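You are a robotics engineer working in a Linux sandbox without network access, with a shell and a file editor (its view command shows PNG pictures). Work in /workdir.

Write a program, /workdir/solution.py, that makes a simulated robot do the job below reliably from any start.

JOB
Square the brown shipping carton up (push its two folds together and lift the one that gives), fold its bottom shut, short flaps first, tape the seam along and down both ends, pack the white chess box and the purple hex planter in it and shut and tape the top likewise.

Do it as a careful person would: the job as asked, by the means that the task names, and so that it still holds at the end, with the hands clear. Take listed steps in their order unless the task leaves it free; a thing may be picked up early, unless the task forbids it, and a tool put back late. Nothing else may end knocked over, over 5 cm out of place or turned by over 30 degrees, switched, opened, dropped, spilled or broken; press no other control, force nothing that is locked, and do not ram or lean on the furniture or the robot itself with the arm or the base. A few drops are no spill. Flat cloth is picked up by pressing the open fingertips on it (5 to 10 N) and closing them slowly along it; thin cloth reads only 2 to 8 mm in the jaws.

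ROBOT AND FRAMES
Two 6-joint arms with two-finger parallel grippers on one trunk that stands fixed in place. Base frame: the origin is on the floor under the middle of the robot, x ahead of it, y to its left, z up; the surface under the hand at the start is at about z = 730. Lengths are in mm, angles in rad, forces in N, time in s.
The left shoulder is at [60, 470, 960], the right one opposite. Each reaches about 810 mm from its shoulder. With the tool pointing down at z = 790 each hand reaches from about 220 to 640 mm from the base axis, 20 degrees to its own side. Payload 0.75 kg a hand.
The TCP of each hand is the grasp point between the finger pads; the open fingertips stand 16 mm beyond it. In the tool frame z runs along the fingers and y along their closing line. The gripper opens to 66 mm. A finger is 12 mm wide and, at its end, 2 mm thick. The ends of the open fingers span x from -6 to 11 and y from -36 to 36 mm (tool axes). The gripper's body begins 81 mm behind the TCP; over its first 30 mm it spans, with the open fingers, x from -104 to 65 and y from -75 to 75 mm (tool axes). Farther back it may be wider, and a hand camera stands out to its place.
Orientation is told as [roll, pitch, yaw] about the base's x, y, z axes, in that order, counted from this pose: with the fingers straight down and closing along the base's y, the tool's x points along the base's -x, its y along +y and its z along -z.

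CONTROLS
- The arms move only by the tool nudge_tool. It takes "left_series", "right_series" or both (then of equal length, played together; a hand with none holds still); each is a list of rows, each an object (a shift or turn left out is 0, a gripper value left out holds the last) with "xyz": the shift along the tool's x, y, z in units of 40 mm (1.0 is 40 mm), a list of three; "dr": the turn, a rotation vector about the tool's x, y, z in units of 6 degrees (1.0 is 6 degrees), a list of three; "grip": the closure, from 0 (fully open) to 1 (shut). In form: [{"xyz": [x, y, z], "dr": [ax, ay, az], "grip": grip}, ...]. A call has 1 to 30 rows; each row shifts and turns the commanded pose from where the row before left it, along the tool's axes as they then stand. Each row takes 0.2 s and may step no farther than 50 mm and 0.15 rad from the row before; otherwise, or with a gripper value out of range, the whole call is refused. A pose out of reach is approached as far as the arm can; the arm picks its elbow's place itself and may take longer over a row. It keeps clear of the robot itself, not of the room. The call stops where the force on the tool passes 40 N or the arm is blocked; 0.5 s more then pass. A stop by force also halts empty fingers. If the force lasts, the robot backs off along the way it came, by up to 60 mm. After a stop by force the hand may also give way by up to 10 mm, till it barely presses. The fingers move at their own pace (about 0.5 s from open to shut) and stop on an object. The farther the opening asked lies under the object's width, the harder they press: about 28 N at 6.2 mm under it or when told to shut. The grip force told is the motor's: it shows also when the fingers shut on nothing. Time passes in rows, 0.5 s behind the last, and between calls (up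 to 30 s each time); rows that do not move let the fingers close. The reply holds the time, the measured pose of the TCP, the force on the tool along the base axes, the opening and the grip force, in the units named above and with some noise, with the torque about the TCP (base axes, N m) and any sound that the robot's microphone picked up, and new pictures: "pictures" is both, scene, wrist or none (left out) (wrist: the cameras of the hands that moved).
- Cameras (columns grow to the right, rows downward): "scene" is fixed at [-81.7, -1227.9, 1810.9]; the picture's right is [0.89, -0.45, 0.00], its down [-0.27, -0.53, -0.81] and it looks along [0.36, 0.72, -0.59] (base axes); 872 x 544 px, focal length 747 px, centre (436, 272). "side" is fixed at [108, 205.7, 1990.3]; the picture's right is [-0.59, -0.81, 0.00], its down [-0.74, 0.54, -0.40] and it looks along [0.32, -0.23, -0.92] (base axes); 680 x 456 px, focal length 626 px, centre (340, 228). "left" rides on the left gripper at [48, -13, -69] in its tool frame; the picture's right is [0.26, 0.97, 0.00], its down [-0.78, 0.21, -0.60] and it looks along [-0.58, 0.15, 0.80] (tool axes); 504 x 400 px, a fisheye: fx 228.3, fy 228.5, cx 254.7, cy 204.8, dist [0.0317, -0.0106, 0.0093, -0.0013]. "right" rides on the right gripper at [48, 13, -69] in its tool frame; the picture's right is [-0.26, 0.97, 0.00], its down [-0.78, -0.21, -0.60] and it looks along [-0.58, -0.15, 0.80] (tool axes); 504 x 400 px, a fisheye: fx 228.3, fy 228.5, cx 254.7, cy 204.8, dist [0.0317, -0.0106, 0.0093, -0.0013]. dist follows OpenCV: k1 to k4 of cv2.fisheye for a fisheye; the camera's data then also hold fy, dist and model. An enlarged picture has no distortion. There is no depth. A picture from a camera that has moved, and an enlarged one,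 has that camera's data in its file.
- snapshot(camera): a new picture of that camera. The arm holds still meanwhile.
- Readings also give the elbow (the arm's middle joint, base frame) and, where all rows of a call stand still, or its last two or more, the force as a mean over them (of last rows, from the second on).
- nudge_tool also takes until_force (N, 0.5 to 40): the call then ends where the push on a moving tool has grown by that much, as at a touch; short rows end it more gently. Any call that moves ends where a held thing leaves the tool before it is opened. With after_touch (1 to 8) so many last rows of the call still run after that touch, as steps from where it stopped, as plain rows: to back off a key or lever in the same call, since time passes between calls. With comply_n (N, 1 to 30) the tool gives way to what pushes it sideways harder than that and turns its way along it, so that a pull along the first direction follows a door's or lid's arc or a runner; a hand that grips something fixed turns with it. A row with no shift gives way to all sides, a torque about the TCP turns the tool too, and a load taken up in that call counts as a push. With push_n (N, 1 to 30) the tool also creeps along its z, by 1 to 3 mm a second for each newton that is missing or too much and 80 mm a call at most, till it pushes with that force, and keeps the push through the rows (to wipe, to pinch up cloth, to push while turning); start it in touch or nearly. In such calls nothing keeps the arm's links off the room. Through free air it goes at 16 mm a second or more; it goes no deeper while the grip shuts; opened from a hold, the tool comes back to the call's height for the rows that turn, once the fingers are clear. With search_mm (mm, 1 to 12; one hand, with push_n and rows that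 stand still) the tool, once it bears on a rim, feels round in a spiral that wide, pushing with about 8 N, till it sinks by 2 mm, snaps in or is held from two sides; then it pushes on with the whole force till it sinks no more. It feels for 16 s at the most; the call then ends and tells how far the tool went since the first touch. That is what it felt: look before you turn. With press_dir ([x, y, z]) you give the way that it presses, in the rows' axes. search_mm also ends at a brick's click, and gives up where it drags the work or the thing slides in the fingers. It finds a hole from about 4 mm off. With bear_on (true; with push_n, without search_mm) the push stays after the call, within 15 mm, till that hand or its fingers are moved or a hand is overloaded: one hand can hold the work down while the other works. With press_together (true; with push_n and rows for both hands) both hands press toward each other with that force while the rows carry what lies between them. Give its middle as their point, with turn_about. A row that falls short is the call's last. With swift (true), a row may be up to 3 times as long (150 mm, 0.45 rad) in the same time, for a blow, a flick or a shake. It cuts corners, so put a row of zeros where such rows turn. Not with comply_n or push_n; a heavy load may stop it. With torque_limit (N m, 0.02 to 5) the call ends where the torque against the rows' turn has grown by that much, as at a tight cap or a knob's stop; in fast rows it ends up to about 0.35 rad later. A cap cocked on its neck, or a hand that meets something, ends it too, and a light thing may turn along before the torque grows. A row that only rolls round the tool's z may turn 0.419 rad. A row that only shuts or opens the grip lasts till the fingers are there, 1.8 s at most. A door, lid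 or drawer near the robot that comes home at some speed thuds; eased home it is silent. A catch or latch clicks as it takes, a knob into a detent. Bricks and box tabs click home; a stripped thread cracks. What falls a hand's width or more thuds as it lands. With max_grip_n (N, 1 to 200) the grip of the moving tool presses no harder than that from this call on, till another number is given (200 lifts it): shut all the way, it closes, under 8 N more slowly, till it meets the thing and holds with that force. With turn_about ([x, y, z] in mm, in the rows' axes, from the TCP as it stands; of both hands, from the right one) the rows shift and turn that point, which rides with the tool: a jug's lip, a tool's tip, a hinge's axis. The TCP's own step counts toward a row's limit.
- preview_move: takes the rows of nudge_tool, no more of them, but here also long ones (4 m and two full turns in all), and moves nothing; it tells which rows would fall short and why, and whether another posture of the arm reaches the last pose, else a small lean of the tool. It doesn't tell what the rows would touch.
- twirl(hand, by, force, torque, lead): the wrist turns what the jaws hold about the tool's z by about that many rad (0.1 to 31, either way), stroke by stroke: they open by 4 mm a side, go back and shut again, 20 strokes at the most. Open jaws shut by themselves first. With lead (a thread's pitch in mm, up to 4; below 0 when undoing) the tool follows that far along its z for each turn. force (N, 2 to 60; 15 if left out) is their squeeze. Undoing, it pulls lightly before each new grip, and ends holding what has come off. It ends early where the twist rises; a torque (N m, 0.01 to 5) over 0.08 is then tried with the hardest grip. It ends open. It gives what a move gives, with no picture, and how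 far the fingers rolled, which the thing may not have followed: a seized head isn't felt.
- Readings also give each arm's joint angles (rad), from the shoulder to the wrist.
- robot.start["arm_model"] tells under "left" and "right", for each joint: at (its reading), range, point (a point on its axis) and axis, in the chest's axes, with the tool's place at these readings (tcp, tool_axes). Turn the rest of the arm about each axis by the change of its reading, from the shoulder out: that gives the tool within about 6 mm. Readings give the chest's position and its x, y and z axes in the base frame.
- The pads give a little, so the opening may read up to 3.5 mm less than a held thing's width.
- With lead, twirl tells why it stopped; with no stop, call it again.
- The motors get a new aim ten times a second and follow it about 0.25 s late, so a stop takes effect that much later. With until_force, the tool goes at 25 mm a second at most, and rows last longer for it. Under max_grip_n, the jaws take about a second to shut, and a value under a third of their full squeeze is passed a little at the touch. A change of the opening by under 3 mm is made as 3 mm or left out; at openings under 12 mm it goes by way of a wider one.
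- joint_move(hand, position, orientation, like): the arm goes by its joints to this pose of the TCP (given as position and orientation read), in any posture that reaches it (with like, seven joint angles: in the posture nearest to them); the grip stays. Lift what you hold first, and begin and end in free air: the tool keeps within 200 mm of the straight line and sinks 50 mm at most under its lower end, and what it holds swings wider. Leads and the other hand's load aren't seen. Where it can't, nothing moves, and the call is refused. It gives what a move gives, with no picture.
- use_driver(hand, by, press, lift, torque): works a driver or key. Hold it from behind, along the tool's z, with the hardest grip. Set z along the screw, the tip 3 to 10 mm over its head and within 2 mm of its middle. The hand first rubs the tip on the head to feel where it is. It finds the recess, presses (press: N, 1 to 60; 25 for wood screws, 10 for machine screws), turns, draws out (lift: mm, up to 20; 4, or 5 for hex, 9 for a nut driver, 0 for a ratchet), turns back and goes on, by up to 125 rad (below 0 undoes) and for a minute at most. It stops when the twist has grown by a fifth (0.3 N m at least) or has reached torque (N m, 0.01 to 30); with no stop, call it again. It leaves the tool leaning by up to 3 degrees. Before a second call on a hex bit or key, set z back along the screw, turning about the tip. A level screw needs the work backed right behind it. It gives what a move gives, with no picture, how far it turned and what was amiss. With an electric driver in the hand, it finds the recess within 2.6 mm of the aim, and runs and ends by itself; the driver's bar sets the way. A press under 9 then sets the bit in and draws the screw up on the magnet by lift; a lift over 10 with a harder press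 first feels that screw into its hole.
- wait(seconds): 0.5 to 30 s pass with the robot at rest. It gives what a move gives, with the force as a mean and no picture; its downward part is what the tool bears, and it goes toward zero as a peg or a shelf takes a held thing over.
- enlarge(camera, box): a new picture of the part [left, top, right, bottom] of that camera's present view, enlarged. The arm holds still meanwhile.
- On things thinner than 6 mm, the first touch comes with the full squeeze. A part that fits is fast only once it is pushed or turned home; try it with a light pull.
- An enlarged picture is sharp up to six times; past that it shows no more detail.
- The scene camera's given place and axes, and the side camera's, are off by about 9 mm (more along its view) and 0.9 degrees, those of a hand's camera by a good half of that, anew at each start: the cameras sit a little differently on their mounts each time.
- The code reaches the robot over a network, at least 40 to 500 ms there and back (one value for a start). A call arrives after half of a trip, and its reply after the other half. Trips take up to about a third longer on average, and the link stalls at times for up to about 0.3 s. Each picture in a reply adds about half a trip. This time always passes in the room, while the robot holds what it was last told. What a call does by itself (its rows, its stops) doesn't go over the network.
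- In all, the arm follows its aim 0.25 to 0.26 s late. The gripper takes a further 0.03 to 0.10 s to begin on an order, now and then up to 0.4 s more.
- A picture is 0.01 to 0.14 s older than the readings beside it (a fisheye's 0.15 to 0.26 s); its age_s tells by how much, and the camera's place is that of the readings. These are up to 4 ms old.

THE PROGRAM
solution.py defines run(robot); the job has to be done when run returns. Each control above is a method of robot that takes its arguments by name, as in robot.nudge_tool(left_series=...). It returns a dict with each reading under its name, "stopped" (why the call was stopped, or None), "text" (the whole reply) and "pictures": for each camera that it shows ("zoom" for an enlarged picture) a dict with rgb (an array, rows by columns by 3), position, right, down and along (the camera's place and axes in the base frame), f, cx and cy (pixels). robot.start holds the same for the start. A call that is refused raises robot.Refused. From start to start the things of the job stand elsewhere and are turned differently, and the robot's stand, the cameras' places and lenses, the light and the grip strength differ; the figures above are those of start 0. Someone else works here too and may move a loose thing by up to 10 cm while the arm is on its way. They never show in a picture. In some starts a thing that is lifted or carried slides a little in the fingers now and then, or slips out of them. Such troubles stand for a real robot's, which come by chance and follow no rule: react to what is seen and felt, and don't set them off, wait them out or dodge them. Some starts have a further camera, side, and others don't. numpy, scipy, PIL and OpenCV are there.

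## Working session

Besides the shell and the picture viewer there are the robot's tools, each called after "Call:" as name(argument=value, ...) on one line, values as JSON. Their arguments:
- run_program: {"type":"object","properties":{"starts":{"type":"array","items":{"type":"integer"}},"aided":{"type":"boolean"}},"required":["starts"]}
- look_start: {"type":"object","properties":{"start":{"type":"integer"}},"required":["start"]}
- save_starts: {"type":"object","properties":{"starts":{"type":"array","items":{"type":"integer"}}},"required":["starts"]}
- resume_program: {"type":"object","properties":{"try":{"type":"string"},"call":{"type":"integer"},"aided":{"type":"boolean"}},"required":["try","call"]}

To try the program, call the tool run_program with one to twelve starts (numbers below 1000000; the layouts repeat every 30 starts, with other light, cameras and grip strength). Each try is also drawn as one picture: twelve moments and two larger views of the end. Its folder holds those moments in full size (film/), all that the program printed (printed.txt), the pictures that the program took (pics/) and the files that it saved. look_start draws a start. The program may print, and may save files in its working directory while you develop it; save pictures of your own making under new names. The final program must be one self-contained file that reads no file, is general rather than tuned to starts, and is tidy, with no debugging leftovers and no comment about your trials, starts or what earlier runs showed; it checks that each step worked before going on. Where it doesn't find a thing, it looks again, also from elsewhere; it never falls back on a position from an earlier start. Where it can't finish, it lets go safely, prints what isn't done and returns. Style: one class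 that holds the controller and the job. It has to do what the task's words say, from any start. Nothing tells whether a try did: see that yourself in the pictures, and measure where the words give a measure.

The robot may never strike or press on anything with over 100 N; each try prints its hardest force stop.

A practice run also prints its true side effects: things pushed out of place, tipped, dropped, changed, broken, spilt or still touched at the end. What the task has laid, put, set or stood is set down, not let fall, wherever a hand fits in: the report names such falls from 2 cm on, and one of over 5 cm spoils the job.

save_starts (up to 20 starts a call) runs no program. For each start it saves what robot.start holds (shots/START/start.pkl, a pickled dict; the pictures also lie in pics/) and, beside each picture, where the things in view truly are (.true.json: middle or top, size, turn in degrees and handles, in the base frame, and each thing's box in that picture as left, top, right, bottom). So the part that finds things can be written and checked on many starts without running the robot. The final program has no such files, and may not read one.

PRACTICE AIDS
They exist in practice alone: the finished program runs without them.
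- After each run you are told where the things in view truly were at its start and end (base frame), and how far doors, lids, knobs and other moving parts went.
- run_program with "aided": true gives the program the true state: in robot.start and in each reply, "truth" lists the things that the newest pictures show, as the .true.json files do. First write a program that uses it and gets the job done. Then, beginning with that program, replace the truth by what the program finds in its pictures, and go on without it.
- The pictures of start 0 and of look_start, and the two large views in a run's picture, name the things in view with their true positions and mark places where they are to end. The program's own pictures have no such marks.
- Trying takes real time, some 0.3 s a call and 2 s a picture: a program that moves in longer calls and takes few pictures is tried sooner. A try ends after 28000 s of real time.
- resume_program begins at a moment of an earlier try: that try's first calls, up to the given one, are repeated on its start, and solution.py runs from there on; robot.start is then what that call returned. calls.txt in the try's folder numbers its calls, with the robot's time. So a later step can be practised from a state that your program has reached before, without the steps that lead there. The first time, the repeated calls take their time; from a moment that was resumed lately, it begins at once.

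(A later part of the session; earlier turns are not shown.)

Call:
run_program(starts=[3,11,22,28], aided=true)

```text
start 3: the program ran to its end; ended at 1263 s after 600 calls; force stops 0; side effects: none; picture: runs/106_start3/film.png
truly, at the start (base frame, mm): brown shipping carton middle [564.0, -242.0, 732.0], turned -107.0 degrees; white chess box middle [612.0, 74.0, 749.0], turned -179.0 degrees; brown shipping carton inside top [521.0, -229.0, 803.0], turned -107.0 degrees; purple hex planter middle [599.0, 181.0, 751.0], turned 30.0 degrees; brown shipping carton back bottom flap middle [440.0, -351.0, 741.0], turned to 0.0 degrees (shut 90.0, open 0.0); brown shipping carton front bottom flap middle [482.0, -217.0, 732.0], turned to 0.0 degrees (shut 90.0, open 0.0); brown shipping carton back wall middle [523.0, -376.0, 741.0], turned to 178.0 degrees (shut 90.0, open 0.0); brown shipping carton left bottom flap middle [496.0, -185.0, 738.0], turned to 0.0 degrees (shut 90.0, open 0.0); brown shipping carton left wall middle [574.0, -209.0, 738.0], turned to 2.0 degrees (shut 90.0, open 0.0); brown shipping carton back top flap middle [605.0, -402.0, 741.0], turned to 0.0 degrees (shut 90.0, open 0.0); brown shipping carton front top flap middle [647.0, -268.0, 732.0], turned to 0.0 degrees (shut 90.0, open 0.0); brown shipping carton left top flap middle [653.0, -233.0, 738.0], turned to 0.0 degrees (shut 90.0, open 0.0)
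truly, at the end (base frame, mm): brown shipping carton middle [308.0, -194.0, 851.0], turned -38.0 degrees; white chess box middle [509.0, 194.0, 749.0], turned 90.0 degrees; brown shipping carton inside top [353.0, -138.0, 896.0], turned -38.0 degrees; purple hex planter middle [286.0, 199.0, 751.0], turned -11.0 degrees; brown shipping carton front bottom flap middle [324.0, -175.0, 927.0], turned to 44.7 degrees (shut 90.0, open 0.0); brown shipping carton right bottom flap middle [412.0, -183.0, 896.0], turned to 93.3 degrees (shut 90.0, open 0.0); brown shipping carton back bottom flap middle [386.0, -106.0, 926.0], turned to 47.1 degrees (shut 90.0, open 0.0); brown shipping carton right wall middle [439.0, -206.0, 851.0], turned to 87.2 degrees (shut 90.0, open 0.0); brown shipping carton left bottom flap middle [298.0, -97.0, 895.0], turned to 94.9 degrees (shut 90.0, open 0.0); brown shipping carton back wall middle [402.0, -86.0, 851.0], turned to 92.8 degrees (shut 90.0, open 0.0); brown shipping carton left wall middle [271.0, -74.0, 851.0], turned to 87.2 degrees (shut 90.0, open 0.0); brown shipping carton right top flap middle [439.0, -206.0, 769.0], turned to 0.3 degrees (shut 90.0, open 0.0); brown shipping carton front top flap middle [309.0, -194.0, 765.0], turned to 1.3 degrees (shut 90.0, open 0.0); brown shipping carton back top flap middle [403.0, -85.0, 765.0], turned to -0.9 degrees (shut 90.0, open 0.0); brown shipping carton left top flap middle [271.0, -74.0, 769.0], turned to -0.4 degrees (shut 90.0, open 0.0)
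truly, parts that move: brown shipping carton back bottom flap turns from 90 (shut) to 0 (open) degrees: 0 at the start, -2.3 to 90.4 on the way, 47.1 at the end; brown shipping carton front bottom flap turns from 90 (shut) to 0 (open) degrees: 0 at the start, 0 to 87.4 on the way, 44.7 at the end; brown shipping carton back wall turns from 90 (shut) to 0 (open) degrees: 178 at the start, 45 to 178 on the way, 92.8 at the end; brown shipping carton left bottom flap turns from 90 (shut) to 0 (open) degrees: 0 at the start, -0.1 to 172 on the way, 94.9 at the end; brown shipping carton left wall turns from 90 (shut) to 0 (open) degrees: 2 at the start, 2 to 135 on the way, 87.2 at the end; brown shipping carton back top flap turns from 90 (shut) to 0 (open) degrees: 0 at the start, -2.8 to 5.9 on the way, -0.9 at the end; brown shipping carton front top flap turns from 90 (shut) to 0 (open) degrees: 0 at the start, -3.6 to 4.4 on the way, 1.3 at the end; brown shipping carton left top flap turns from 90 (shut) to 0 (open) degrees: 0 at the start, -0.5 to 0 on the way, -0.4 at the end

start 11: the program ran to its end; ended at 920 s after 516 calls; force stops 0; side effects: none; picture: runs/106_start11/film.png
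truly, at the start (base frame, mm): brown shipping carton middle [410.0, -267.0, 732.0], turned -69.0 degrees; white chess box middle [517.0, -56.0, 749.0], turned -80.0 degrees; brown shipping carton inside top [369.0, -283.0, 803.0], turned -69.0 degrees; purple hex planter middle [445.0, 80.0, 751.0], turned 142.0 degrees; brown shipping carton back bottom flap middle [379.0, -428.0, 741.0], turned to 0.0 degrees (shut 90.0, open 0.0); brown shipping carton back wall middle [460.0, -398.0, 741.0], turned to 178.0 degrees (shut 90.0, open 0.0); brown shipping carton front bottom flap middle [329.0, -298.0, 732.0], turned to 0.0 degrees (shut 90.0, open 0.0); brown shipping carton left bottom flap middle [321.0, -263.0, 738.0], turned to 0.0 degrees (shut 90.0, open 0.0); brown shipping carton left wall middle [398.0, -234.0, 738.0], turned to 2.0 degrees (shut 90.0, open 0.0); brown shipping carton back top flap middle [540.0, -368.0, 741.0], turned to 0.0 degrees (shut 90.0, open 0.0); brown shipping carton front top flap middle [491.0, -237.0, 732.0], turned to 0.0 degrees (shut 90.0, open 0.0); brown shipping carton left top flap middle [475.0, -205.0, 738.0], turned to 0.0 degrees (shut 90.0, open 0.0); blue tape gun middle [571.0, -665.0, 759.0], turned -22.0 degrees
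truly, at the end (base frame, mm): brown shipping carton middle [301.0, -197.0, 851.0], turned -44.0 degrees; white chess box middle [518.0, 191.0, 749.0], turned -91.0 degrees; brown shipping carton inside top [350.0, -145.0, 896.0], turned -44.0 degrees; purple hex planter middle [306.0, 192.0, 751.0], turned 147.0 degrees; brown shipping carton front bottom flap middle [318.0, -179.0, 927.0], turned to 44.8 degrees (shut 90.0, open 0.0); brown shipping carton right bottom flap middle [405.0, -195.0, 895.0], turned to 95.9 degrees (shut 90.0, open 0.0); brown shipping carton back bottom flap middle [388.0, -115.0, 929.0], turned to 42.3 degrees (shut 90.0, open 0.0); brown shipping carton right wall middle [430.0, -221.0, 851.0], turned to 87.2 degrees (shut 90.0, open 0.0); brown shipping carton left bottom flap middle [300.0, -99.0, 895.0], turned to 94.8 degrees (shut 90.0, open 0.0); brown shipping carton back wall middle [405.0, -97.0, 851.0], turned to 92.8 degrees (shut 90.0, open 0.0); brown shipping carton left wall middle [275.0, -73.0, 851.0], turned to 87.2 degrees (shut 90.0, open 0.0); brown shipping carton right top flap middle [430.0, -221.0, 769.0], turned to -0.0 degrees (shut 90.0, open 0.0); brown shipping carton front top flap middle [301.0, -196.0, 765.0], turned to 1.0 degrees (shut 90.0, open 0.0); brown shipping carton back top flap middle [405.0, -97.0, 765.0], turned to -1.6 degrees (shut 90.0, open 0.0); brown shipping carton left top flap middle [275.0, -73.0, 769.0], turned to 0.0 degrees (shut 90.0, open 0.0)
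truly, parts that move: brown shipping carton back bottom flap turns from 90 (shut) to 0 (open) degrees: 0 at the start, -1.4 to 85.9 on the way, 42.3 at the end; brown shipping carton back wall turns from 90 (shut) to 0 (open) degrees: 178 at the start, 45 to 178 on the way, 92.8 at the end; brown shipping carton front bottom flap turns from 90 (shut) to 0 (open) degrees: 0 at the start, -0.4 to 90.5 on the way, 44.8 at the end; brown shipping carton left bottom flap turns from 90 (shut) to 0 (open) degrees: 0 at the start, 0 to 172 on the way, 94.8 at the end; brown shipping carton left wall turns from 90 (shut) to 0 (open) degrees: 2 at the start, 2 to 135 on the way, 87.2 at the end; brown shipping carton back top flap turns from 90 (shut) to 0 (open) degrees: 0 at the start, -2.3 to 6.7 on the way, -1.6 at the end; brown shipping carton front top flap turns from 90 (shut) to 0 (open) degrees: 0 at the start, -3.6 to 7.1 on the way, 1 at the end; brown shipping carton left top flap turns from 90 (shut) to 0 (open) degrees: 0 at the start, 0 to 0 on the way, 0 at the end

start 22: the program ran to its end; ended at 1075 s after 548 calls; force stops 0; side effects: none; picture: runs/106_start22/film.png
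truly, at the start (base frame, mm): white chess box middle [472.0, 127.0, 749.0], turned 31.0 degrees; brown shipping carton inside top [433.0, -32.0, 803.0], turned -173.0 degrees; purple hex planter middle [326.0, 181.0, 751.0], turned -60.0 degrees; brown shipping carton back wall middle [300.0, -94.0, 741.0], turned to 178.0 degrees (shut 90.0, open 0.0); brown shipping carton back top flap middle [311.0, -179.0, 741.0], turned to 0.0 degrees (shut 90.0, open 0.0); brown shipping carton back bottom flap middle [289.0, -8.0, 741.0], turned to 0.0 degrees (shut 90.0, open 0.0); brown shipping carton right bottom flap middle [255.0, -17.0, 734.0], turned to -0.0 degrees (shut 90.0, open 0.0); brown shipping carton front top flap middle [450.0, -162.0, 732.0], turned to 0.0 degrees (shut 90.0, open 0.0); brown shipping carton left wall middle [474.0, -71.0, 738.0], turned to 2.0 degrees (shut 90.0, open 0.0); brown shipping carton left top flap middle [484.0, -153.0, 738.0], turned to 0.0 degrees (shut 90.0, open 0.0); brown shipping carton front bottom flap middle [428.0, 10.0, 732.0], turned to 0.0 degrees (shut 90.0, open 0.0); brown shipping carton left bottom flap middle [463.0, 10.0, 738.0], turned to 0.0 degrees (shut 90.0, open 0.0)
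truly, at the end (base frame, mm): brown shipping carton middle [301.0, -184.0, 851.0], turned -38.0 degrees; white chess box middle [504.0, 203.0, 749.0], turned 91.0 degrees; purple hex planter middle [286.0, 191.0, 751.0], turned -59.0 degrees; brown shipping carton front bottom flap middle [316.0, -163.0, 927.0], turned to 45.9 degrees (shut 90.0, open 0.0); brown shipping carton right bottom flap middle [404.0, -171.0, 896.0], turned to 94.1 degrees (shut 90.0, open 0.0); brown shipping carton back bottom flap middle [378.0, -94.0, 927.0], turned to 45.5 degrees (shut 90.0, open 0.0); brown shipping carton right wall middle [432.0, -194.0, 851.0], turned to 87.2 degrees (shut 90.0, open 0.0); brown shipping carton left bottom flap middle [289.0, -87.0, 895.0], turned to 95.0 degrees (shut 90.0, open 0.0); brown shipping carton back wall middle [393.0, -74.0, 851.0], turned to 92.8 degrees (shut 90.0, open 0.0); brown shipping carton left wall middle [262.0, -64.0, 851.0], turned to 87.2 degrees (shut 90.0, open 0.0); brown shipping carton right top flap middle [432.0, -194.0, 769.0], turned to -0.1 degrees (shut 90.0, open 0.0); brown shipping carton front top flap middle [301.0, -183.0, 765.0], turned to 1.3 degrees (shut 90.0, open 0.0); brown shipping carton back top flap middle [394.0, -73.0, 765.0], turned to -0.8 degrees (shut 90.0, open 0.0); brown shipping carton left top flap middle [262.0, -64.0, 769.0], turned to -0.0 degrees (shut 90.0, open 0.0)
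truly, parts that move: brown shipping carton back wall turns from 90 (shut) to 0 (open) degrees: 178 at the start, 45 to 178 on the way, 92.8 at the end; brown shipping carton back top flap turns from 90 (shut) to 0 (open) degrees: 0 at the start, -2.7 to 7.5 on the way, -0.8 at the end; brown shipping carton back bottom flap turns from 90 (shut) to 0 (open) degrees: 0 at the start, -1.4 to 90.4 on the way, 45.5 at the end; brown shipping carton right bottom flap turns from 90 (shut) to 0 (open) degrees: -0 at the start, -0 to 172 on the way, 94.1 at the end; brown shipping carton front top flap turns from 90 (shut) to 0 (open) degrees: 0 at the start, -4.4 to 3.8 on the way, 1.3 at the end; brown shipping carton left wall turns from 90 (shut) to 0 (open) degrees: 2 at the start, 2 to 135 on the way, 87.2 at the end; brown shipping carton left top flap turns from 90 (shut) to 0 (open) degrees: 0 at the start, 0 to 0 on the way, -0 at the end; brown shipping carton front bottom flap turns from 90 (shut) to 0 (open) degrees: 0 at the start, -0.1 to 90.5 on the way, 45.9 at the end

start 28: the program ran to its end; ended at 984 s after 550 calls; force stops 0; side effects: none; picture: runs/106_start28/film.png
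truly, at the start (base frame, mm): brown shipping carton middle [513.0, -162.0, 732.0], turned 162.0 degrees; white chess box middle [327.0, 61.0, 749.0], turned 165.0 degrees; brown shipping carton inside top [526.0, -119.0, 803.0], turned 162.0 degrees; purple hex planter middle [487.0, 167.0, 751.0], turned -96.0 degrees; brown shipping carton back top flap middle [353.0, -200.0, 741.0], turned to 0.0 degrees (shut 90.0, open 0.0); brown shipping carton front top flap middle [486.0, -244.0, 732.0], turned to 0.0 degrees (shut 90.0, open 0.0); brown shipping carton left top flap middle [520.0, -251.0, 738.0], turned to 0.0 degrees (shut 90.0, open 0.0); brown shipping carton right top flap middle [321.0, -186.0, 734.0], turned to -0.0 degrees (shut 90.0, open 0.0); brown shipping carton back wall middle [380.0, -118.0, 741.0], turned to 178.0 degrees (shut 90.0, open 0.0); brown shipping carton left wall middle [546.0, -173.0, 738.0], turned to 2.0 degrees (shut 90.0, open 0.0); brown shipping carton right wall middle [346.0, -107.0, 734.0], turned to 2.0 degrees (shut 90.0, open 0.0); brown shipping carton back bottom flap middle [406.0, -36.0, 741.0], turned to 0.0 degrees (shut 90.0, open 0.0); brown shipping carton front bottom flap middle [539.0, -80.0, 732.0], turned to 0.0 degrees (shut 90.0, open 0.0); brown shipping carton left bottom flap middle [572.0, -94.0, 738.0], turned to 0.0 degrees (shut 90.0, open 0.0); blue tape gun middle [617.0, -535.0, 759.0], turned -16.0 degrees; carton leaflet middle [824.0, -200.0, 863.0], turned -90.0 degrees
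truly, at the end (base frame, mm): brown shipping carton middle [302.0, -195.0, 851.0], turned -40.0 degrees; white chess box middle [286.0, 197.0, 749.0], turned 91.0 degrees; brown shipping carton inside top [348.0, -140.0, 896.0], turned -40.0 degrees; purple hex planter middle [512.0, 202.0, 751.0], turned -92.0 degrees; brown shipping carton front bottom flap middle [318.0, -176.0, 928.0], turned to 43.2 degrees (shut 90.0, open 0.0); brown shipping carton right bottom flap middle [406.0, -187.0, 897.0], turned to 92.7 degrees (shut 90.0, open 0.0); brown shipping carton back bottom flap middle [383.0, -109.0, 927.0], turned to 45.9 degrees (shut 90.0, open 0.0); brown shipping carton right wall middle [432.0, -211.0, 851.0], turned to 87.2 degrees (shut 90.0, open 0.0); brown shipping carton left bottom flap middle [295.0, -97.0, 896.0], turned to 92.9 degrees (shut 90.0, open 0.0); brown shipping carton back wall middle [399.0, -89.0, 851.0], turned to 92.8 degrees (shut 90.0, open 0.0); brown shipping carton left wall middle [269.0, -73.0, 851.0], turned to 87.2 degrees (shut 90.0, open 0.0); brown shipping carton right top flap middle [432.0, -211.0, 769.0], turned to -0.0 degrees (shut 90.0, open 0.0); brown shipping carton front top flap middle [303.0, -194.0, 765.0], turned to 1.7 degrees (shut 90.0, open 0.0); brown shipping carton back top flap middle [400.0, -89.0, 765.0], turned to -1.0 degrees (shut 90.0, open 0.0); brown shipping carton left top flap middle [269.0, -73.0, 769.0], turned to 0.0 degrees (shut 90.0, open 0.0)
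truly, parts that move: brown shipping carton back top flap turns from 90 (shut) to 0 (open) degrees: 0 at the start, -2.8 to 5.4 on the way, -1 at the end; brown shipping carton front top flap turns from 90 (shut) to 0 (open) degrees: 0 at the start, -3.3 to 4.7 on the way, 1.7 at the end; brown shipping carton left top flap turns from 90 (shut) to 0 (open) degrees: 0 at the start, 0 to 0 on the way, 0 at the end; brown shipping carton right top flap turns from 90 (shut) to 0 (open) degrees: -0 at the start, -0 to -0 on the way, -0 at the end; brown shipping carton back wall turns from 90 (shut) to 0 (open) degrees: 178 at the start, 45 to 178 on the way, 92.8 at the end; brown shipping carton left wall turns from 90 (shut) to 0 (open) degrees: 2 at the start, 2 to 135 on the way, 87.2 at the end; brown shipping carton right wall turns from 90 (shut) to 0 (open) degrees: 2 at the start, 2 to 135 on the way, 87.2 at the end; brown shipping carton back bottom flap turns from 90 (shut) to 0 (open) degrees: 0 at the start, -1.1 to 90.4 on the way, 45.9 at the end
```

```bash
cd /workdir; for s in 3 11 22 28; do echo "== $s"; grep -E "##|STOP|Error|fallen False|SLIP" runs/106_start$s/log.txt | cut -c1-110; done
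```

```text
== 3
[304 t=602] ## first gun(690,-600,759) yaw15 tilt0
SLIP tape gun [ 528.38 -453.82 1028.24] 648.5
[324 t=648] ## dropped w0 gun(588,-433,779) yaw173 tilt90
[339 t=674] ## hanging w54 gun(590,-435,929) yaw174 tilt90
[342 t=685] ## laid w54 gun(499,-571,781) yaw-105 tilt45
[372 t=748] ## restored w66 gun(693,-597,759) yaw14 tilt0
SLIP tape gun [ 503.68 -482.5  1027.91] 817.4
[399 t=817] ## dropped w0 gun(416,-345,759) yaw173 tilt0
[414 t=847] ## hanging w22 gun(416,-347,884) yaw174 tilt19
[417 t=860] ## laid w22 gun(484,-582,759) yaw30 tilt0
[447 t=916] ## restored w66 gun(692,-597,759) yaw14 tilt0
SLIP tape gun [ 487.77 -501.25 1028.  ] 982.7
[474 t=983] ## dropped w0 gun(443,-333,759) yaw159 tilt0
[489 t=1011] ## hanging w22 gun(445,-333,884) yaw161 tilt20
[492 t=1023] ## laid w22 gun(484,-584,759) yaw30 tilt0
[519 t=1076] ## restored w66 gun(689,-599,759) yaw14 tilt0
SLIP tape gun [ 501.8  -435.37  969.05] 1149.4
[546 t=1149] ## dropped w0 gun(607,-409,817) yaw-4 tilt90
[561 t=1179] ## hanging w34 gun(581,-410,948) yaw-7 tilt90
[564 t=1190] ## laid w34 gun(504,-572,807) yaw41 tilt44
[594 t=1245] ## restored w66 gun(699,-597,759) yaw14 tilt0
== 11
[198 t=339] ## first gun(571,-665,759) yaw-22 tilt0
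SLIP tape gun [ 516.87 -461.75 1034.41] 383.7
[221 t=384] ## dropped w0 gun(551,-413,759) yaw165 tilt0
[236 t=408] ## hanging w22 gun(548,-413,866) yaw165 tilt37
[239 t=416] ## laid w22 gun(486,-585,759) yaw29 tilt0
[267 t=460] ## restored w66 gun(569,-663,759) yaw-15 tilt0
SLIP tape gun [ 497.24 -488.69 1032.17] 519.9
[297 t=520] ## dropped w0 gun(429,-472,779) yaw143 tilt90
  locate fallen False 0.58/62 at(379,-470,790) miss(3,13,-1)
[313 t=549] ## hanging w54 gun(430,-474,928) yaw143 tilt89
[316 t=557] ## laid w54 gun(484,-547,781) yaw-15 tilt45
[345 t=606] ## restored w66 gun(573,-662,759) yaw-16 tilt0
SLIP tape gun [ 479.46 -506.71 1028.9 ] 665.2
[375 t=665] ## dropped w0 gun(419,-486,779) yaw132 tilt90
  locate fallen False 0.43/40 at(370,-475,792) miss(3,15,-1)
[397 t=698] ## hanging w54 gun(420,-490,930) yaw133 tilt89
[400 t=706] ## laid w54 gun(483,-550,782) yaw-14 tilt44
[428 t=750] ## restored w66 gun(565,-661,759) yaw-16 tilt0
SLIP tape gun [ 502.58 -438.32  973.06] 814.6
[458 t=815] ## dropped w0 gun(477,-389,779) yaw-10 tilt90
  locate fallen False 0.36/24 at(602,-427,799) miss(155,337,0)
  locate fallen False 0.55/126 at(507,-423,790) miss(5,4,1)
[479 t=854] ## hanging w54 gun(475,-387,921) yaw-9 tilt91
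[482 t=861] ## laid w54 gun(490,-550,780) yaw-17 tilt45
[510 t=907] ## restored w65 gun(565,-662,759) yaw-16 tilt0
== 22
[211 t=399] ## first gun(663,-490,759) yaw-15 tilt0
SLIP tape gun [ 533.26 -438.91 1033.5 ] 434.0
[230 t=434] ## dropped w0 gun(641,-402,759) yaw171 tilt0
[248 t=470] ## hanging w22 gun(552,-404,851) yaw171 tilt41
[251 t=479] ## laid w22 gun(501,-571,760) yaw30 tilt1
[282 t=541] ## restored w66 gun(670,-491,759) yaw-15 tilt0
SLIP tape gun [ 510.74 -469.8  1032.35] 592.4
[310 t=592] ## dropped w0 gun(493,-342,759) yaw166 tilt0
[325 t=619] ## hanging w22 gun(496,-340,886) yaw167 tilt19
[328 t=631] ## laid w22 gun(494,-571,759) yaw31 tilt0
[356 t=691] ## restored w66 gun(663,-490,759) yaw-15 tilt0
SLIP tape gun [ 500.7  -486.75 1033.72] 740.2
[384 t=740] ## dropped w0 gun(543,-371,779) yaw-152 tilt90
  locate fallen False 0.53/49 at(520,-424,790) miss(10,18,0)
  locate fallen False 0.57/115 at(496,-368,786) miss(5,6,2)
  locate fallen False 0.59/226 at(496,-368,786) miss(4,6,2)
[435 t=851] ## hanging w54 gun(566,-378,926) yaw-143 tilt87
[438 t=861] ## laid w54 gun(513,-568,780) yaw-133 tilt43
[468 t=912] ## restored w66 gun(668,-492,759) yaw-15 tilt0
SLIP tape gun [ 503.61 -434.39  970.6 ] 962.5
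[493 t=962] ## dropped w0 gun(621,-393,817) yaw-3 tilt90
[508 t=990] ## hanging w34 gun(602,-392,953) yaw-7 tilt90
[511 t=998] ## laid w34 gun(513,-552,806) yaw42 tilt42
[542 t=1061] ## restored w66 gun(670,-490,759) yaw-14 tilt0
== 28
[212 t=375] ## first gun(617,-535,759) yaw-16 tilt0
SLIP tape gun [ 525.93 -456.29 1030.44] 408.5
[231 t=408] ## dropped w0 gun(625,-459,779) yaw170 tilt90
  locate fallen False 0.36/30 at(578,-491,793) miss(8,19,1)
  locate fallen False 0.60/87 at(589,-434,784) miss(7,9,-1)
[258 t=450] ## hanging w54 gun(625,-458,926) yaw170 tilt90
[262 t=464] ## laid w54 gun(520,-577,780) yaw-134 tilt44
[292 t=515] ## restored w65 gun(623,-537,759) yaw-18 tilt0
SLIP tape gun [ 501.68 -484.42 1028.41] 562.4
[317 t=562] ## dropped w0 gun(444,-456,779) yaw150 tilt90
[332 t=583] ## hanging w54 gun(442,-461,926) yaw152 tilt89
[335 t=592] ## laid w54 gun(531,-572,781) yaw79 tilt137
    STOP t=613.8 stopped in row 7 (right hand): the held thing left the tool; the commanded pose is now the me
SLIP tape gun [ 449.63 -704.27  840.51] 617.3
[363 t=637] ## hanging w22 gun(469,-625,938) yaw71 tilt93
[365 t=641] ## over w22 gun(646,-548,930) yaw12 tilt73
[368 t=652] ## laid w22 gun(514,-576,763) yaw11 tilt6
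[396 t=708] ## restored w66 gun(614,-535,759) yaw-18 tilt0
SLIP tape gun [ 484.57 -503.91 1029.68] 755.7
[421 t=756] ## dropped w0 gun(457,-303,759) yaw-143 tilt0
[435 t=777] ## hanging w22 gun(463,-303,888) yaw-143 tilt18
[438 t=785] ## laid w22 gun(488,-571,759) yaw-59 tilt0
[467 t=827] ## restored w66 gun(619,-536,759) yaw-18 tilt0
SLIP tape gun [ 504.11 -435.03  969.58] 877.1
[495 t=877] ## dropped w0 gun(598,-403,817) yaw1 tilt90
[510 t=902] ## hanging w34 gun(581,-402,948) yaw0 tilt90
[513 t=914] ## laid w34 gun(521,-563,807) yaw38 tilt45
[544 t=969] ## restored w66 gun(626,-536,759) yaw-18 tilt0
```

```bash
cd /workdir
tools/build && rm -rf src_107 && cp -r src src_107 && cp solution.py final_107.py && python -m py_compile solution.py && grep -nE "\blog\(|truth|probe|\.mark\(|self\.last|traceback|open\(|self\.first" solution.py | head; grep -c "^class " solution.py; grep -n "^class " solution.py; diff final_100.py solution.py | head -90
```

```text
2042 solution.py
275:                probe = [self.between(h, last[h], end, k / 6, by_joints) for k in range(7)]
276:                for a, b in zip(probe, probe[1:]):
511:        view.colour = np.log(cv2.GaussianBlur(np.asarray(picture["rgb"], np.float32), (0, 0), 0.6) + 20)
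915:            mean.colour = np.log(np.mean([np.exp(view.colour) for view in taken], 0))
1
118:class CartonPacker:
686c686
<         while len(found) < 4 and scores.max() > 0.25:
---
>         while len(found) < 8 and scores.max() > 0.25:
753c753
<         metric = np.eye(3) - 0.65 / 3
---
>         colours, metric = np.minimum(colours, self.MARKS["chess box"][0]), np.eye(3) - 0.65 / 3  # nothing is whiter than that
950c950
<         for _ in range(3):
---
>         for excused in (0, 1, 2, 3):  # views that may disagree, as one does that shows only a corner of the flat
953c953
<             if found.share > 0.8 and found.shares.min() > 0.55:
---
>             if found.share > 0.8 and np.sort(found.shares)[excused] > 0.55:
1512,1514c1512,1514
<     # The stretches of the tape: the roller's station for each piece that sticks, its last, the gun's pitch, and its force.
<     STRETCHES = ((-END - vec(48, 33, 16), -END - 15, -55, 2.6), ((17.5 * np.arange(12) - 102).clip(-98), 95, 10, 6.5),
<                  (END + vec(10, 30, 47), END + 52, 62, 2.6))
---
>     # The stretches of the tape: the roller's station for each piece that sticks, its last, and the gun's pitch.
>     STRETCHES = ((-END - vec(48, 33, 16), -END - 15, -55), ((17.5 * np.arange(12) - 102).clip(-98), 95, 10),
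>                  (END + vec(10, 30, 47), END + 52, 62))
1762c1762
<     def lay(self, stations, limit, pitch, force):
---
>     def lay(self, stations, limit, pitch, force=2.6):
1782,1783c1782,1783
<     def run_tape(self):
<         """Tapes up one end, along the seam and down the other end."""
---
>     def run_tape(self, force):
>         """Tapes up one end, along the seam with this force, and down the other end."""
1796c1796
<         self.lay(*seam)
---
>         self.lay(*seam, force)
1803c1803
<     def tape(self):
---
>     def tape(self, force):
1807c1807
<             self.run_tape()
---
>             self.run_tape(force)
1841c1841
<             self.tape()
---
>             self.tape(min(0.385 * force, 6.5))
1846,1847c1846,1847
<         """Shuts and tapes the end of the carton that is up."""
<         for force in (17, 20, 22, 22, 22, 24, 24):
---
>         """Shuts and tapes the end of the carton that is up; the top first gently, lest its short flaps be pushed in."""
>         for force in (12 if self.upper_end() else 17, 20, 22, 22, 22, 24, 24):
```

Call:
run_program(starts=[72,73,74,75,76,77,78,79,80,81,82,83])

```text
start 72: the program ran to its end; ended at 1250 s after 726 calls; force stops 0; side effects: none; picture: runs/107_start72/film.png
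truly, at the start (base frame, mm): brown shipping carton middle [400.0, -193.0, 732.0], turned -46.0 degrees; white chess box middle [521.0, 2.0, 749.0], turned -69.0 degrees; brown shipping carton inside top [368.0, -224.0, 803.0], turned -46.0 degrees; purple hex planter middle [383.0, 89.0, 751.0], turned 168.0 degrees; brown shipping carton left top flap middle [434.0, -110.0, 738.0], turned to 0.0 degrees (shut 90.0, open 0.0); brown shipping carton back bottom flap middle [436.0, -353.0, 741.0], turned to 0.0 degrees (shut 90.0, open 0.0); brown shipping carton left wall middle [375.0, -168.0, 738.0], turned to 2.0 degrees (shut 90.0, open 0.0); brown shipping carton front top flap middle [462.0, -132.0, 732.0], turned to 0.0 degrees (shut 90.0, open 0.0); brown shipping carton back wall middle [498.0, -293.0, 741.0], turned to 178.0 degrees (shut 90.0, open 0.0); brown shipping carton front bottom flap middle [338.0, -253.0, 732.0], turned to 0.0 degrees (shut 90.0, open 0.0); brown shipping carton left bottom flap middle [316.0, -225.0, 738.0], turned to 0.0 degrees (shut 90.0, open 0.0); brown shipping carton back top flap middle [559.0, -233.0, 741.0], turned to 0.0 degrees (shut 90.0, open 0.0); blue tape gun middle [652.0, -610.0, 759.0], turned -4.0 degrees
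truly, at the end (base frame, mm): brown shipping carton middle [396.0, -88.0, 782.0], turned -41.0 degrees; white chess box middle [358.0, -139.0, 752.0], turned 48.0 degrees; brown shipping carton inside top [349.0, -142.0, 738.0], turned -41.0 degrees; purple hex planter middle [380.0, -116.0, 793.0], turned -47.0 degrees; brown shipping carton right top flap middle [404.0, -192.0, 826.0], turned to 95.4 degrees (shut 90.0, open 0.0); brown shipping carton back top flap middle [330.0, -173.0, 833.0], turned to 90.2 degrees (shut 90.0, open 0.0); brown shipping carton back wall middle [306.0, -200.0, 782.0], turned to 92.6 degrees (shut 90.0, open 0.0); brown shipping carton right wall middle [432.0, -215.0, 782.0], turned to 87.4 degrees (shut 90.0, open 0.0); brown shipping carton front top flap middle [373.0, -115.0, 833.0], turned to 90.6 degrees (shut 90.0, open 0.0); brown shipping carton back bottom flap middle [330.0, -173.0, 732.0], turned to 90.0 degrees (shut 90.0, open 0.0); brown shipping carton left top flap middle [298.0, -96.0, 824.0], turned to 98.8 degrees (shut 90.0, open 0.0)
truly, parts that move: brown shipping carton left top flap turns from 90 (shut) to 0 (open) degrees: 0 at the start, 0 to 172 on the way, 98.8 at the end; brown shipping carton back bottom flap turns from 90 (shut) to 0 (open) degrees: 0 at the start, -2.4 to 90.5 on the way, 90 at the end; brown shipping carton left wall turns from 90 (shut) to 0 (open) degrees: 2 at the start, 2 to 135 on the way, 87.4 at the end; brown shipping carton front top flap turns from 90 (shut) to 0 (open) degrees: 0 at the start, -3 to 90.7 on the way, 90.6 at the end; brown shipping carton back wall turns from 90 (shut) to 0 (open) degrees: 178 at the start, 45 to 178 on the way, 92.6 at the end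; brown shipping carton front bottom flap turns from 90 (shut) to 0 (open) degrees: 0 at the start, 0 to 90.2 on the way, 90 at the end; brown shipping carton left bottom flap turns from 90 (shut) to 0 (open) degrees: 0 at the start, 0 to 172 on the way, 92.3 at the end; brown shipping carton back top flap turns from 90 (shut) to 0 (open) degrees: 0 at the start, -2.7 to 90.4 on the way, 90.2 at the end
The carton is packed, shut and taped.

start 73: the program ran to its end; ended at 1128 s after 718 calls; force stops 0; side effects: none; picture: runs/107_start73/film.png
truly, at the start (base frame, mm): white chess box middle [526.0, 90.0, 749.0], turned -89.0 degrees; brown shipping carton inside top [421.0, -133.0, 803.0], turned -98.0 degrees; purple hex planter middle [325.0, 138.0, 751.0], turned -140.0 degrees; brown shipping carton back bottom flap middle [360.0, -265.0, 741.0], turned to 0.0 degrees (shut 90.0, open 0.0); brown shipping carton front bottom flap middle [380.0, -127.0, 732.0], turned to 0.0 degrees (shut 90.0, open 0.0); brown shipping carton left bottom flap middle [389.0, -93.0, 738.0], turned to 0.0 degrees (shut 90.0, open 0.0); brown shipping carton back wall middle [445.0, -278.0, 741.0], turned to 178.0 degrees (shut 90.0, open 0.0); brown shipping carton right bottom flap middle [359.0, -301.0, 734.0], turned to -0.0 degrees (shut 90.0, open 0.0); brown shipping carton left wall middle [470.0, -104.0, 738.0], turned to 2.0 degrees (shut 90.0, open 0.0); brown shipping carton right wall middle [440.0, -313.0, 734.0], turned to 2.0 degrees (shut 90.0, open 0.0); brown shipping carton back top flap middle [531.0, -290.0, 741.0], turned to 0.0 degrees (shut 90.0, open 0.0); brown shipping carton front top flap middle [551.0, -152.0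, 732.0], turned to 0.0 degrees (shut 90.0, open 0.0); brown shipping carton left top flap middle [552.0, -116.0, 738.0], turned to 0.0 degrees (shut 90.0, open 0.0); brown shipping carton right top flap middle [522.0, -324.0, 734.0], turned to -0.0 degrees (shut 90.0, open 0.0)
truly, at the end (base frame, mm): brown shipping carton middle [393.0, -84.0, 782.0], turned -43.0 degrees; white chess box middle [355.0, -134.0, 752.0], turned 47.0 degrees; brown shipping carton inside top [344.0, -137.0, 738.0], turned -43.0 degrees; purple hex planter middle [374.0, -111.0, 793.0], turned 18.0 degrees; brown shipping carton right top flap middle [398.0, -188.0, 828.0], turned to 91.4 degrees (shut 90.0, open 0.0); brown shipping carton back top flap middle [324.0, -167.0, 833.0], turned to 90.0 degrees (shut 90.0, open 0.0); brown shipping carton right wall middle [425.0, -212.0, 782.0], turned to 87.3 degrees (shut 90.0, open 0.0); brown shipping carton back wall middle [300.0, -194.0, 782.0], turned to 92.7 degrees (shut 90.0, open 0.0); brown shipping carton front top flap middle [369.0, -110.0, 833.0], turned to 90.4 degrees (shut 90.0, open 0.0); blue tape gun middle [580.0, -596.0, 759.0], turned -4.0 degrees; brown shipping carton back bottom flap middle [324.0, -167.0, 732.0], turned to 90.0 degrees (shut 90.0, open 0.0); brown shipping carton left top flap middle [295.0, -89.0, 827.0], turned to 93.9 degrees (shut 90.0, open 0.0)
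truly, parts that move: brown shipping carton back bottom flap turns from 90 (shut) to 0 (open) degrees: 0 at the start, -2 to 90.5 on the way, 90 at the end; brown shipping carton front bottom flap turns from 90 (shut) to 0 (open) degrees: 0 at the start, 0 to 90.4 on the way, 90 at the end; brown shipping carton left bottom flap turns from 90 (shut) to 0 (open) degrees: 0 at the start, 0 to 172 on the way, 89.7 at the end; brown shipping carton back wall turns from 90 (shut) to 0 (open) degrees: 178 at the start, 45 to 178 on the way, 92.7 at the end; brown shipping carton right bottom flap turns from 90 (shut) to 0 (open) degrees: -0 at the start, -0 to 172 on the way, 89.7 at the end; brown shipping carton left wall turns from 90 (shut) to 0 (open) degrees: 2 at the start, 2 to 135 on the way, 87.3 at the end; brown shipping carton right wall turns from 90 (shut) to 0 (open) degrees: 2 at the start, 2 to 135 on the way, 87.3 at the end; brown shipping carton back top flap turns from 90 (shut) to 0 (open) degrees: 0 at the start, -2.8 to 90.2 on the way, 90 at the end
The carton is packed, shut and taped.

start 74: the program ran to its end; ended at 1328 s after 848 calls; force stops 3, the hardest at 40 N; side effects: none; picture: runs/107_start74/film.png
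truly, at the start (base frame, mm): brown shipping carton middle [601.0, -283.0, 732.0], turned -90.0 degrees; white chess box middle [531.0, -28.0, 749.0], turned -66.0 degrees; brown shipping carton inside top [556.0, -283.0, 803.0], turned -90.0 degrees; purple hex planter middle [538.0, 100.0, 751.0], turned -91.0 degrees; brown shipping carton left bottom flap middle [518.0, -248.0, 738.0], turned to 0.0 degrees (shut 90.0, open 0.0); brown shipping carton front bottom flap middle [514.0, -283.0, 732.0], turned to 0.0 degrees (shut 90.0, open 0.0); brown shipping carton back bottom flap middle [516.0, -423.0, 741.0], turned to 0.0 degrees (shut 90.0, open 0.0); brown shipping carton left wall middle [600.0, -248.0, 738.0], turned to 2.0 degrees (shut 90.0, open 0.0); brown shipping carton back wall middle [602.0, -423.0, 741.0], turned to 178.0 degrees (shut 90.0, open 0.0); brown shipping carton left top flap middle [683.0, -247.0, 738.0], turned to 0.0 degrees (shut 90.0, open 0.0); brown shipping carton front top flap middle [687.0, -282.0, 732.0], turned to 0.0 degrees (shut 90.0, open 0.0); brown shipping carton back top flap middle [688.0, -422.0, 741.0], turned to 0.0 degrees (shut 90.0, open 0.0)
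truly, at the end (base frame, mm): brown shipping carton middle [396.0, -86.0, 782.0], turned -40.0 degrees; white chess box middle [358.0, -138.0, 752.0], turned 49.0 degrees; brown shipping carton inside top [349.0, -140.0, 738.0], turned -40.0 degrees; purple hex planter middle [378.0, -112.0, 793.0], turned 20.0 degrees; brown shipping carton right top flap middle [405.0, -190.0, 829.0], turned to 90.1 degrees (shut 90.0, open 0.0); brown shipping carton back top flap middle [331.0, -172.0, 833.0], turned to 90.1 degrees (shut 90.0, open 0.0); brown shipping carton back wall middle [308.0, -199.0, 782.0], turned to 92.7 degrees (shut 90.0, open 0.0); brown shipping carton right wall middle [433.0, -212.0, 782.0], turned to 87.3 degrees (shut 90.0, open 0.0); brown shipping carton front top flap middle [373.0, -113.0, 833.0], turned to 90.3 degrees (shut 90.0, open 0.0); brown shipping carton back bottom flap middle [331.0, -172.0, 732.0], turned to 90.0 degrees (shut 90.0, open 0.0); brown shipping carton left top flap middle [299.0, -95.0, 829.0], turned to 90.0 degrees (shut 90.0, open 0.0)
truly, parts that move: brown shipping carton left bottom flap turns from 90 (shut) to 0 (open) degrees: 0 at the start, -0.1 to 172 on the way, 89.7 at the end; brown shipping carton front bottom flap turns from 90 (shut) to 0 (open) degrees: 0 at the start, -0.2 to 90.1 on the way, 90 at the end; brown shipping carton back bottom flap turns from 90 (shut) to 0 (open) degrees: 0 at the start, -1.9 to 90.5 on the way, 90 at the end; brown shipping carton left wall turns from 90 (shut) to 0 (open) degrees: 2 at the start, 2 to 135 on the way, 87.3 at the end; brown shipping carton back wall turns from 90 (shut) to 0 (open) degrees: 178 at the start, 45 to 178 on the way, 92.7 at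 the end; brown shipping carton left top flap turns from 90 (shut) to 0 (open) degrees: 0 at the start, -0.1 to 172 on the way, 90 at the end; brown shipping carton front top flap turns from 90 (shut) to 0 (open) degrees: 0 at the start, -2.9 to 90.4 on the way, 90.3 at the end; brown shipping carton back top flap turns from 90 (shut) to 0 (open) degrees: 0 at the start, -2.3 to 90.3 on the way, 90.1 at the end
The carton is packed, shut and taped.

start 75: the program ran to its end; ended at 1117 s after 720 calls; force stops 0; side effects: none; picture: runs/107_start75/film.png
truly, at the start (base frame, mm): white chess box middle [287.0, 148.0, 749.0], turned 63.0 degrees; brown shipping carton inside top [403.0, -73.0, 803.0], turned -94.0 degrees; purple hex planter middle [470.0, 86.0, 751.0], turned 25.0 degrees; brown shipping carton back bottom flap middle [353.0, -210.0, 741.0], turned to 0.0 degrees (shut 90.0, open 0.0); brown shipping carton left bottom flap middle [368.0, -36.0, 738.0], turned to 0.0 degrees (shut 90.0, open 0.0); brown shipping carton right bottom flap middle [354.0, -245.0, 734.0], turned to -0.0 degrees (shut 90.0, open 0.0); brown shipping carton front bottom flap middle [362.0, -70.0, 732.0], turned to 0.0 degrees (shut 90.0, open 0.0); brown shipping carton back wall middle [439.0, -216.0, 741.0], turned to 178.0 degrees (shut 90.0, open 0.0); brown shipping carton left wall middle [450.0, -41.0, 738.0], turned to 2.0 degrees (shut 90.0, open 0.0); brown shipping carton right wall middle [436.0, -251.0, 734.0], turned to 2.0 degrees (shut 90.0, open 0.0); brown shipping carton back top flap middle [525.0, -221.0, 741.0], turned to 0.0 degrees (shut 90.0, open 0.0); brown shipping carton left top flap middle [532.0, -46.0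, 738.0], turned to 0.0 degrees (shut 90.0, open 0.0); brown shipping carton right top flap middle [519.0, -256.0, 734.0], turned to -0.0 degrees (shut 90.0, open 0.0); brown shipping carton front top flap middle [534.0, -82.0, 732.0], turned to 0.0 degrees (shut 90.0, open 0.0)
truly, at the end (base frame, mm): brown shipping carton middle [406.0, -101.0, 782.0], turned -43.0 degrees; white chess box middle [361.0, -149.0, 752.0], turned -129.0 degrees; brown shipping carton inside top [357.0, -153.0, 738.0], turned -43.0 degrees; purple hex planter middle [378.0, -126.0, 793.0], turned 138.0 degrees; brown shipping carton right top flap middle [410.0, -205.0, 828.0], turned to 91.1 degrees (shut 90.0, open 0.0); brown shipping carton back top flap middle [336.0, -183.0, 833.0], turned to 90.1 degrees (shut 90.0, open 0.0); brown shipping carton back wall middle [311.0, -209.0, 782.0], turned to 92.3 degrees (shut 90.0, open 0.0); brown shipping carton right wall middle [436.0, -228.0, 782.0], turned to 87.7 degrees (shut 90.0, open 0.0); brown shipping carton front top flap middle [381.0, -127.0, 833.0], turned to 90.4 degrees (shut 90.0, open 0.0); brown shipping carton left top flap middle [307.0, -106.0, 828.0], turned to 92.6 degrees (shut 90.0, open 0.0); brown shipping carton back bottom flap middle [336.0, -183.0, 732.0], turned to 90.0 degrees (shut 90.0, open 0.0)
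truly, parts that move: brown shipping carton back bottom flap turns from 90 (shut) to 0 (open) degrees: 0 at the start, -1.7 to 90.6 on the way, 90 at the end; brown shipping carton left bottom flap turns from 90 (shut) to 0 (open) degrees: 0 at the start, 0 to 172 on the way, 89.7 at the end; brown shipping carton right bottom flap turns from 90 (shut) to 0 (open) degrees: -0 at the start, -0 to 172 on the way, 89.7 at the end; brown shipping carton front bottom flap turns from 90 (shut) to 0 (open) degrees: 0 at the start, -0.6 to 90.4 on the way, 90 at the end; brown shipping carton back wall turns from 90 (shut) to 0 (open) degrees: 178 at the start, 45 to 178 on the way, 92.3 at the end; brown shipping carton left wall turns from 90 (shut) to 0 (open) degrees: 2 at the start, 2 to 135 on the way, 87.7 at the end; brown shipping carton right wall turns from 90 (shut) to 0 (open) degrees: 2 at the start, 2 to 135 on the way, 87.7 at the end; brown shipping carton back top flap turns from 90 (shut) to 0 (open) degrees: 0 at the start, -2.5 to 90.2 on the way, 90.1 at the end
The carton is packed, shut and taped.

start 76: the program ran to its end; ended at 1170 s after 709 calls; force stops 0; side effects: none; picture: runs/107_start76/film.png
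truly, at the start (base frame, mm): white chess box middle [502.0, -5.0, 749.0], turned -13.0 degrees; brown shipping carton inside top [523.0, -230.0, 803.0], turned -93.0 degrees; purple hex planter middle [482.0, 109.0, 751.0], turned 163.0 degrees; brown shipping carton back bottom flap middle [474.0, -367.0, 741.0], turned to 0.0 degrees (shut 90.0, open 0.0); brown shipping carton right bottom flap middle [477.0, -403.0, 734.0], turned to -0.0 degrees (shut 90.0, open 0.0); brown shipping carton back wall middle [561.0, -372.0, 741.0], turned to 178.0 degrees (shut 90.0, open 0.0); brown shipping carton right wall middle [559.0, -407.0, 734.0], turned to 2.0 degrees (shut 90.0, open 0.0); brown shipping carton front bottom flap middle [481.0, -228.0, 732.0], turned to 0.0 degrees (shut 90.0, open 0.0); brown shipping carton left bottom flap middle [487.0, -193.0, 738.0], turned to 0.0 degrees (shut 90.0, open 0.0); brown shipping carton back top flap middle [647.0, -376.0, 741.0], turned to 0.0 degrees (shut 90.0, open 0.0); brown shipping carton right top flap middle [641.0, -411.0, 734.0], turned to -0.0 degrees (shut 90.0, open 0.0); brown shipping carton left wall middle [569.0, -197.0, 738.0], turned to 2.0 degrees (shut 90.0, open 0.0); brown shipping carton front top flap middle [654.0, -236.0, 732.0], turned to 0.0 degrees (shut 90.0, open 0.0); blue tape gun middle [614.0, -607.0, 759.0], turned -23.0 degrees; brown shipping carton left top flap middle [651.0, -201.0, 738.0], turned to 0.0 degrees (shut 90.0, open 0.0)
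truly, at the end (base frame, mm): brown shipping carton middle [401.0, -94.0, 782.0], turned -43.0 degrees; white chess box middle [358.0, -140.0, 753.0], turned 48.0 degrees; brown shipping carton inside top [352.0, -146.0, 738.0], turned -43.0 degrees; purple hex planter middle [377.0, -114.0, 793.0], turned -42.0 degrees; brown shipping carton right top flap middle [404.0, -197.0, 829.0], turned to 90.2 degrees (shut 90.0, open 0.0); brown shipping carton back top flap middle [330.0, -175.0, 833.0], turned to 89.8 degrees (shut 90.0, open 0.0); brown shipping carton right wall middle [431.0, -221.0, 782.0], turned to 88.1 degrees (shut 90.0, open 0.0); brown shipping carton back wall middle [306.0, -201.0, 782.0], turned to 91.9 degrees (shut 90.0, open 0.0); brown shipping carton front top flap middle [377.0, -119.0, 833.0], turned to 90.3 degrees (shut 90.0, open 0.0); brown shipping carton back bottom flap middle [330.0, -175.0, 732.0], turned to 90.0 degrees (shut 90.0, open 0.0); brown shipping carton left top flap middle [302.0, -98.0, 829.0], turned to 90.3 degrees (shut 90.0, open 0.0)
truly, parts that move: brown shipping carton back bottom flap turns from 90 (shut) to 0 (open) degrees: 0 at the start, -2 to 91 on the way, 90 at the end; brown shipping carton right bottom flap turns from 90 (shut) to 0 (open) degrees: -0 at the start, -0 to 172 on the way, 89.7 at the end; brown shipping carton back wall turns from 90 (shut) to 0 (open) degrees: 178 at the start, 45 to 178 on the way, 91.9 at the end; brown shipping carton right wall turns from 90 (shut) to 0 (open) degrees: 2 at the start, 2 to 135 on the way, 88.1 at the end; brown shipping carton front bottom flap turns from 90 (shut) to 0 (open) degrees: 0 at the start, 0 to 90.6 on the way, 90 at the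 end; brown shipping carton left bottom flap turns from 90 (shut) to 0 (open) degrees: 0 at the start, 0 to 172 on the way, 89.7 at the end; brown shipping carton back top flap turns from 90 (shut) to 0 (open) degrees: 0 at the start, -1.3 to 90.3 on the way, 89.8 at the end; brown shipping carton right top flap turns from 90 (shut) to 0 (open) degrees: -0 at the start, -0 to 172 on the way, 90.2 at the end
The carton is packed, shut and taped.

start 77: the program ran to its end; ended at 1153 s after 708 calls; force stops 0; side effects: none; picture: runs/107_start77/film.png
truly, at the start (base frame, mm): brown shipping carton middle [440.0, -172.0, 732.0], turned -136.0 degrees; white chess box middle [508.0, 19.0, 749.0], turned -64.0 degrees; brown shipping carton inside top [409.0, -140.0, 803.0], turned -136.0 degrees; purple hex planter middle [421.0, 165.0, 751.0], turned 65.0 degrees; brown shipping carton back wall middle [340.0, -270.0, 741.0], turned to 178.0 degrees (shut 90.0, open 0.0); brown shipping carton back bottom flap middle [280.0, -208.0, 741.0], turned to 0.0 degrees (shut 90.0, open 0.0); brown shipping carton front bottom flap middle [380.0, -110.0, 732.0], turned to 0.0 degrees (shut 90.0, open 0.0); brown shipping carton left wall middle [465.0, -147.0, 738.0], turned to 2.0 degrees (shut 90.0, open 0.0); brown shipping carton left bottom flap middle [407.0, -88.0, 738.0], turned to 0.0 degrees (shut 90.0, open 0.0); brown shipping carton back top flap middle [401.0, -331.0, 741.0], turned to 0.0 degrees (shut 90.0, open 0.0); brown shipping carton front top flap middle [500.0, -233.0, 732.0], turned to 0.0 degrees (shut 90.0, open 0.0); brown shipping carton left top flap middle [523.0, -206.0, 738.0], turned to 0.0 degrees (shut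 90.0, open 0.0)
truly, at the end (base frame, mm): brown shipping carton middle [399.0, -94.0, 782.0], turned -44.0 degrees; white chess box middle [360.0, -144.0, 753.0], turned 45.0 degrees; brown shipping carton inside top [349.0, -146.0, 738.0], turned -44.0 degrees; purple hex planter middle [381.0, -123.0, 793.0], turned -163.0 degrees; brown shipping carton right top flap middle [402.0, -199.0, 827.0], turned to 93.9 degrees (shut 90.0, open 0.0); brown shipping carton back top flap middle [329.0, -176.0, 833.0], turned to 90.2 degrees (shut 90.0, open 0.0); brown shipping carton right wall middle [428.0, -222.0, 782.0], turned to 87.3 degrees (shut 90.0, open 0.0); brown shipping carton back wall middle [304.0, -202.0, 782.0], turned to 92.7 degrees (shut 90.0, open 0.0); brown shipping carton front top flap middle [374.0, -120.0, 833.0], turned to 90.6 degrees (shut 90.0, open 0.0); brown shipping carton back bottom flap middle [329.0, -176.0, 732.0], turned to 90.0 degrees (shut 90.0, open 0.0); brown shipping carton left top flap middle [301.0, -97.0, 824.0], turned to 98.6 degrees (shut 90.0, open 0.0)
truly, parts that move: brown shipping carton back wall turns from 90 (shut) to 0 (open) degrees: 178 at the start, 45 to 178 on the way, 92.7 at the end; brown shipping carton back bottom flap turns from 90 (shut) to 0 (open) degrees: 0 at the start, -1.5 to 90.7 on the way, 90 at the end; brown shipping carton front bottom flap turns from 90 (shut) to 0 (open) degrees: 0 at the start, 0 to 90.5 on the way, 90 at the end; brown shipping carton left wall turns from 90 (shut) to 0 (open) degrees: 2 at the start, 2 to 135 on the way, 87.3 at the end; brown shipping carton left bottom flap turns from 90 (shut) to 0 (open) degrees: 0 at the start, 0 to 172 on the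 way, 92.2 at the end; brown shipping carton back top flap turns from 90 (shut) to 0 (open) degrees: 0 at the start, -3.3 to 90.4 on the way, 90.2 at the end; brown shipping carton front top flap turns from 90 (shut) to 0 (open) degrees: 0 at the start, -4.5 to 90.6 on the way, 90.6 at the end; brown shipping carton left top flap turns from 90 (shut) to 0 (open) degrees: 0 at the start, 0 to 172 on the way, 98.6 at the end
The carton is packed, shut and taped.

start 78: the program ran to its end; ended at 1216 s after 729 calls; force stops 0; side effects: none; picture: runs/107_start78/film.png
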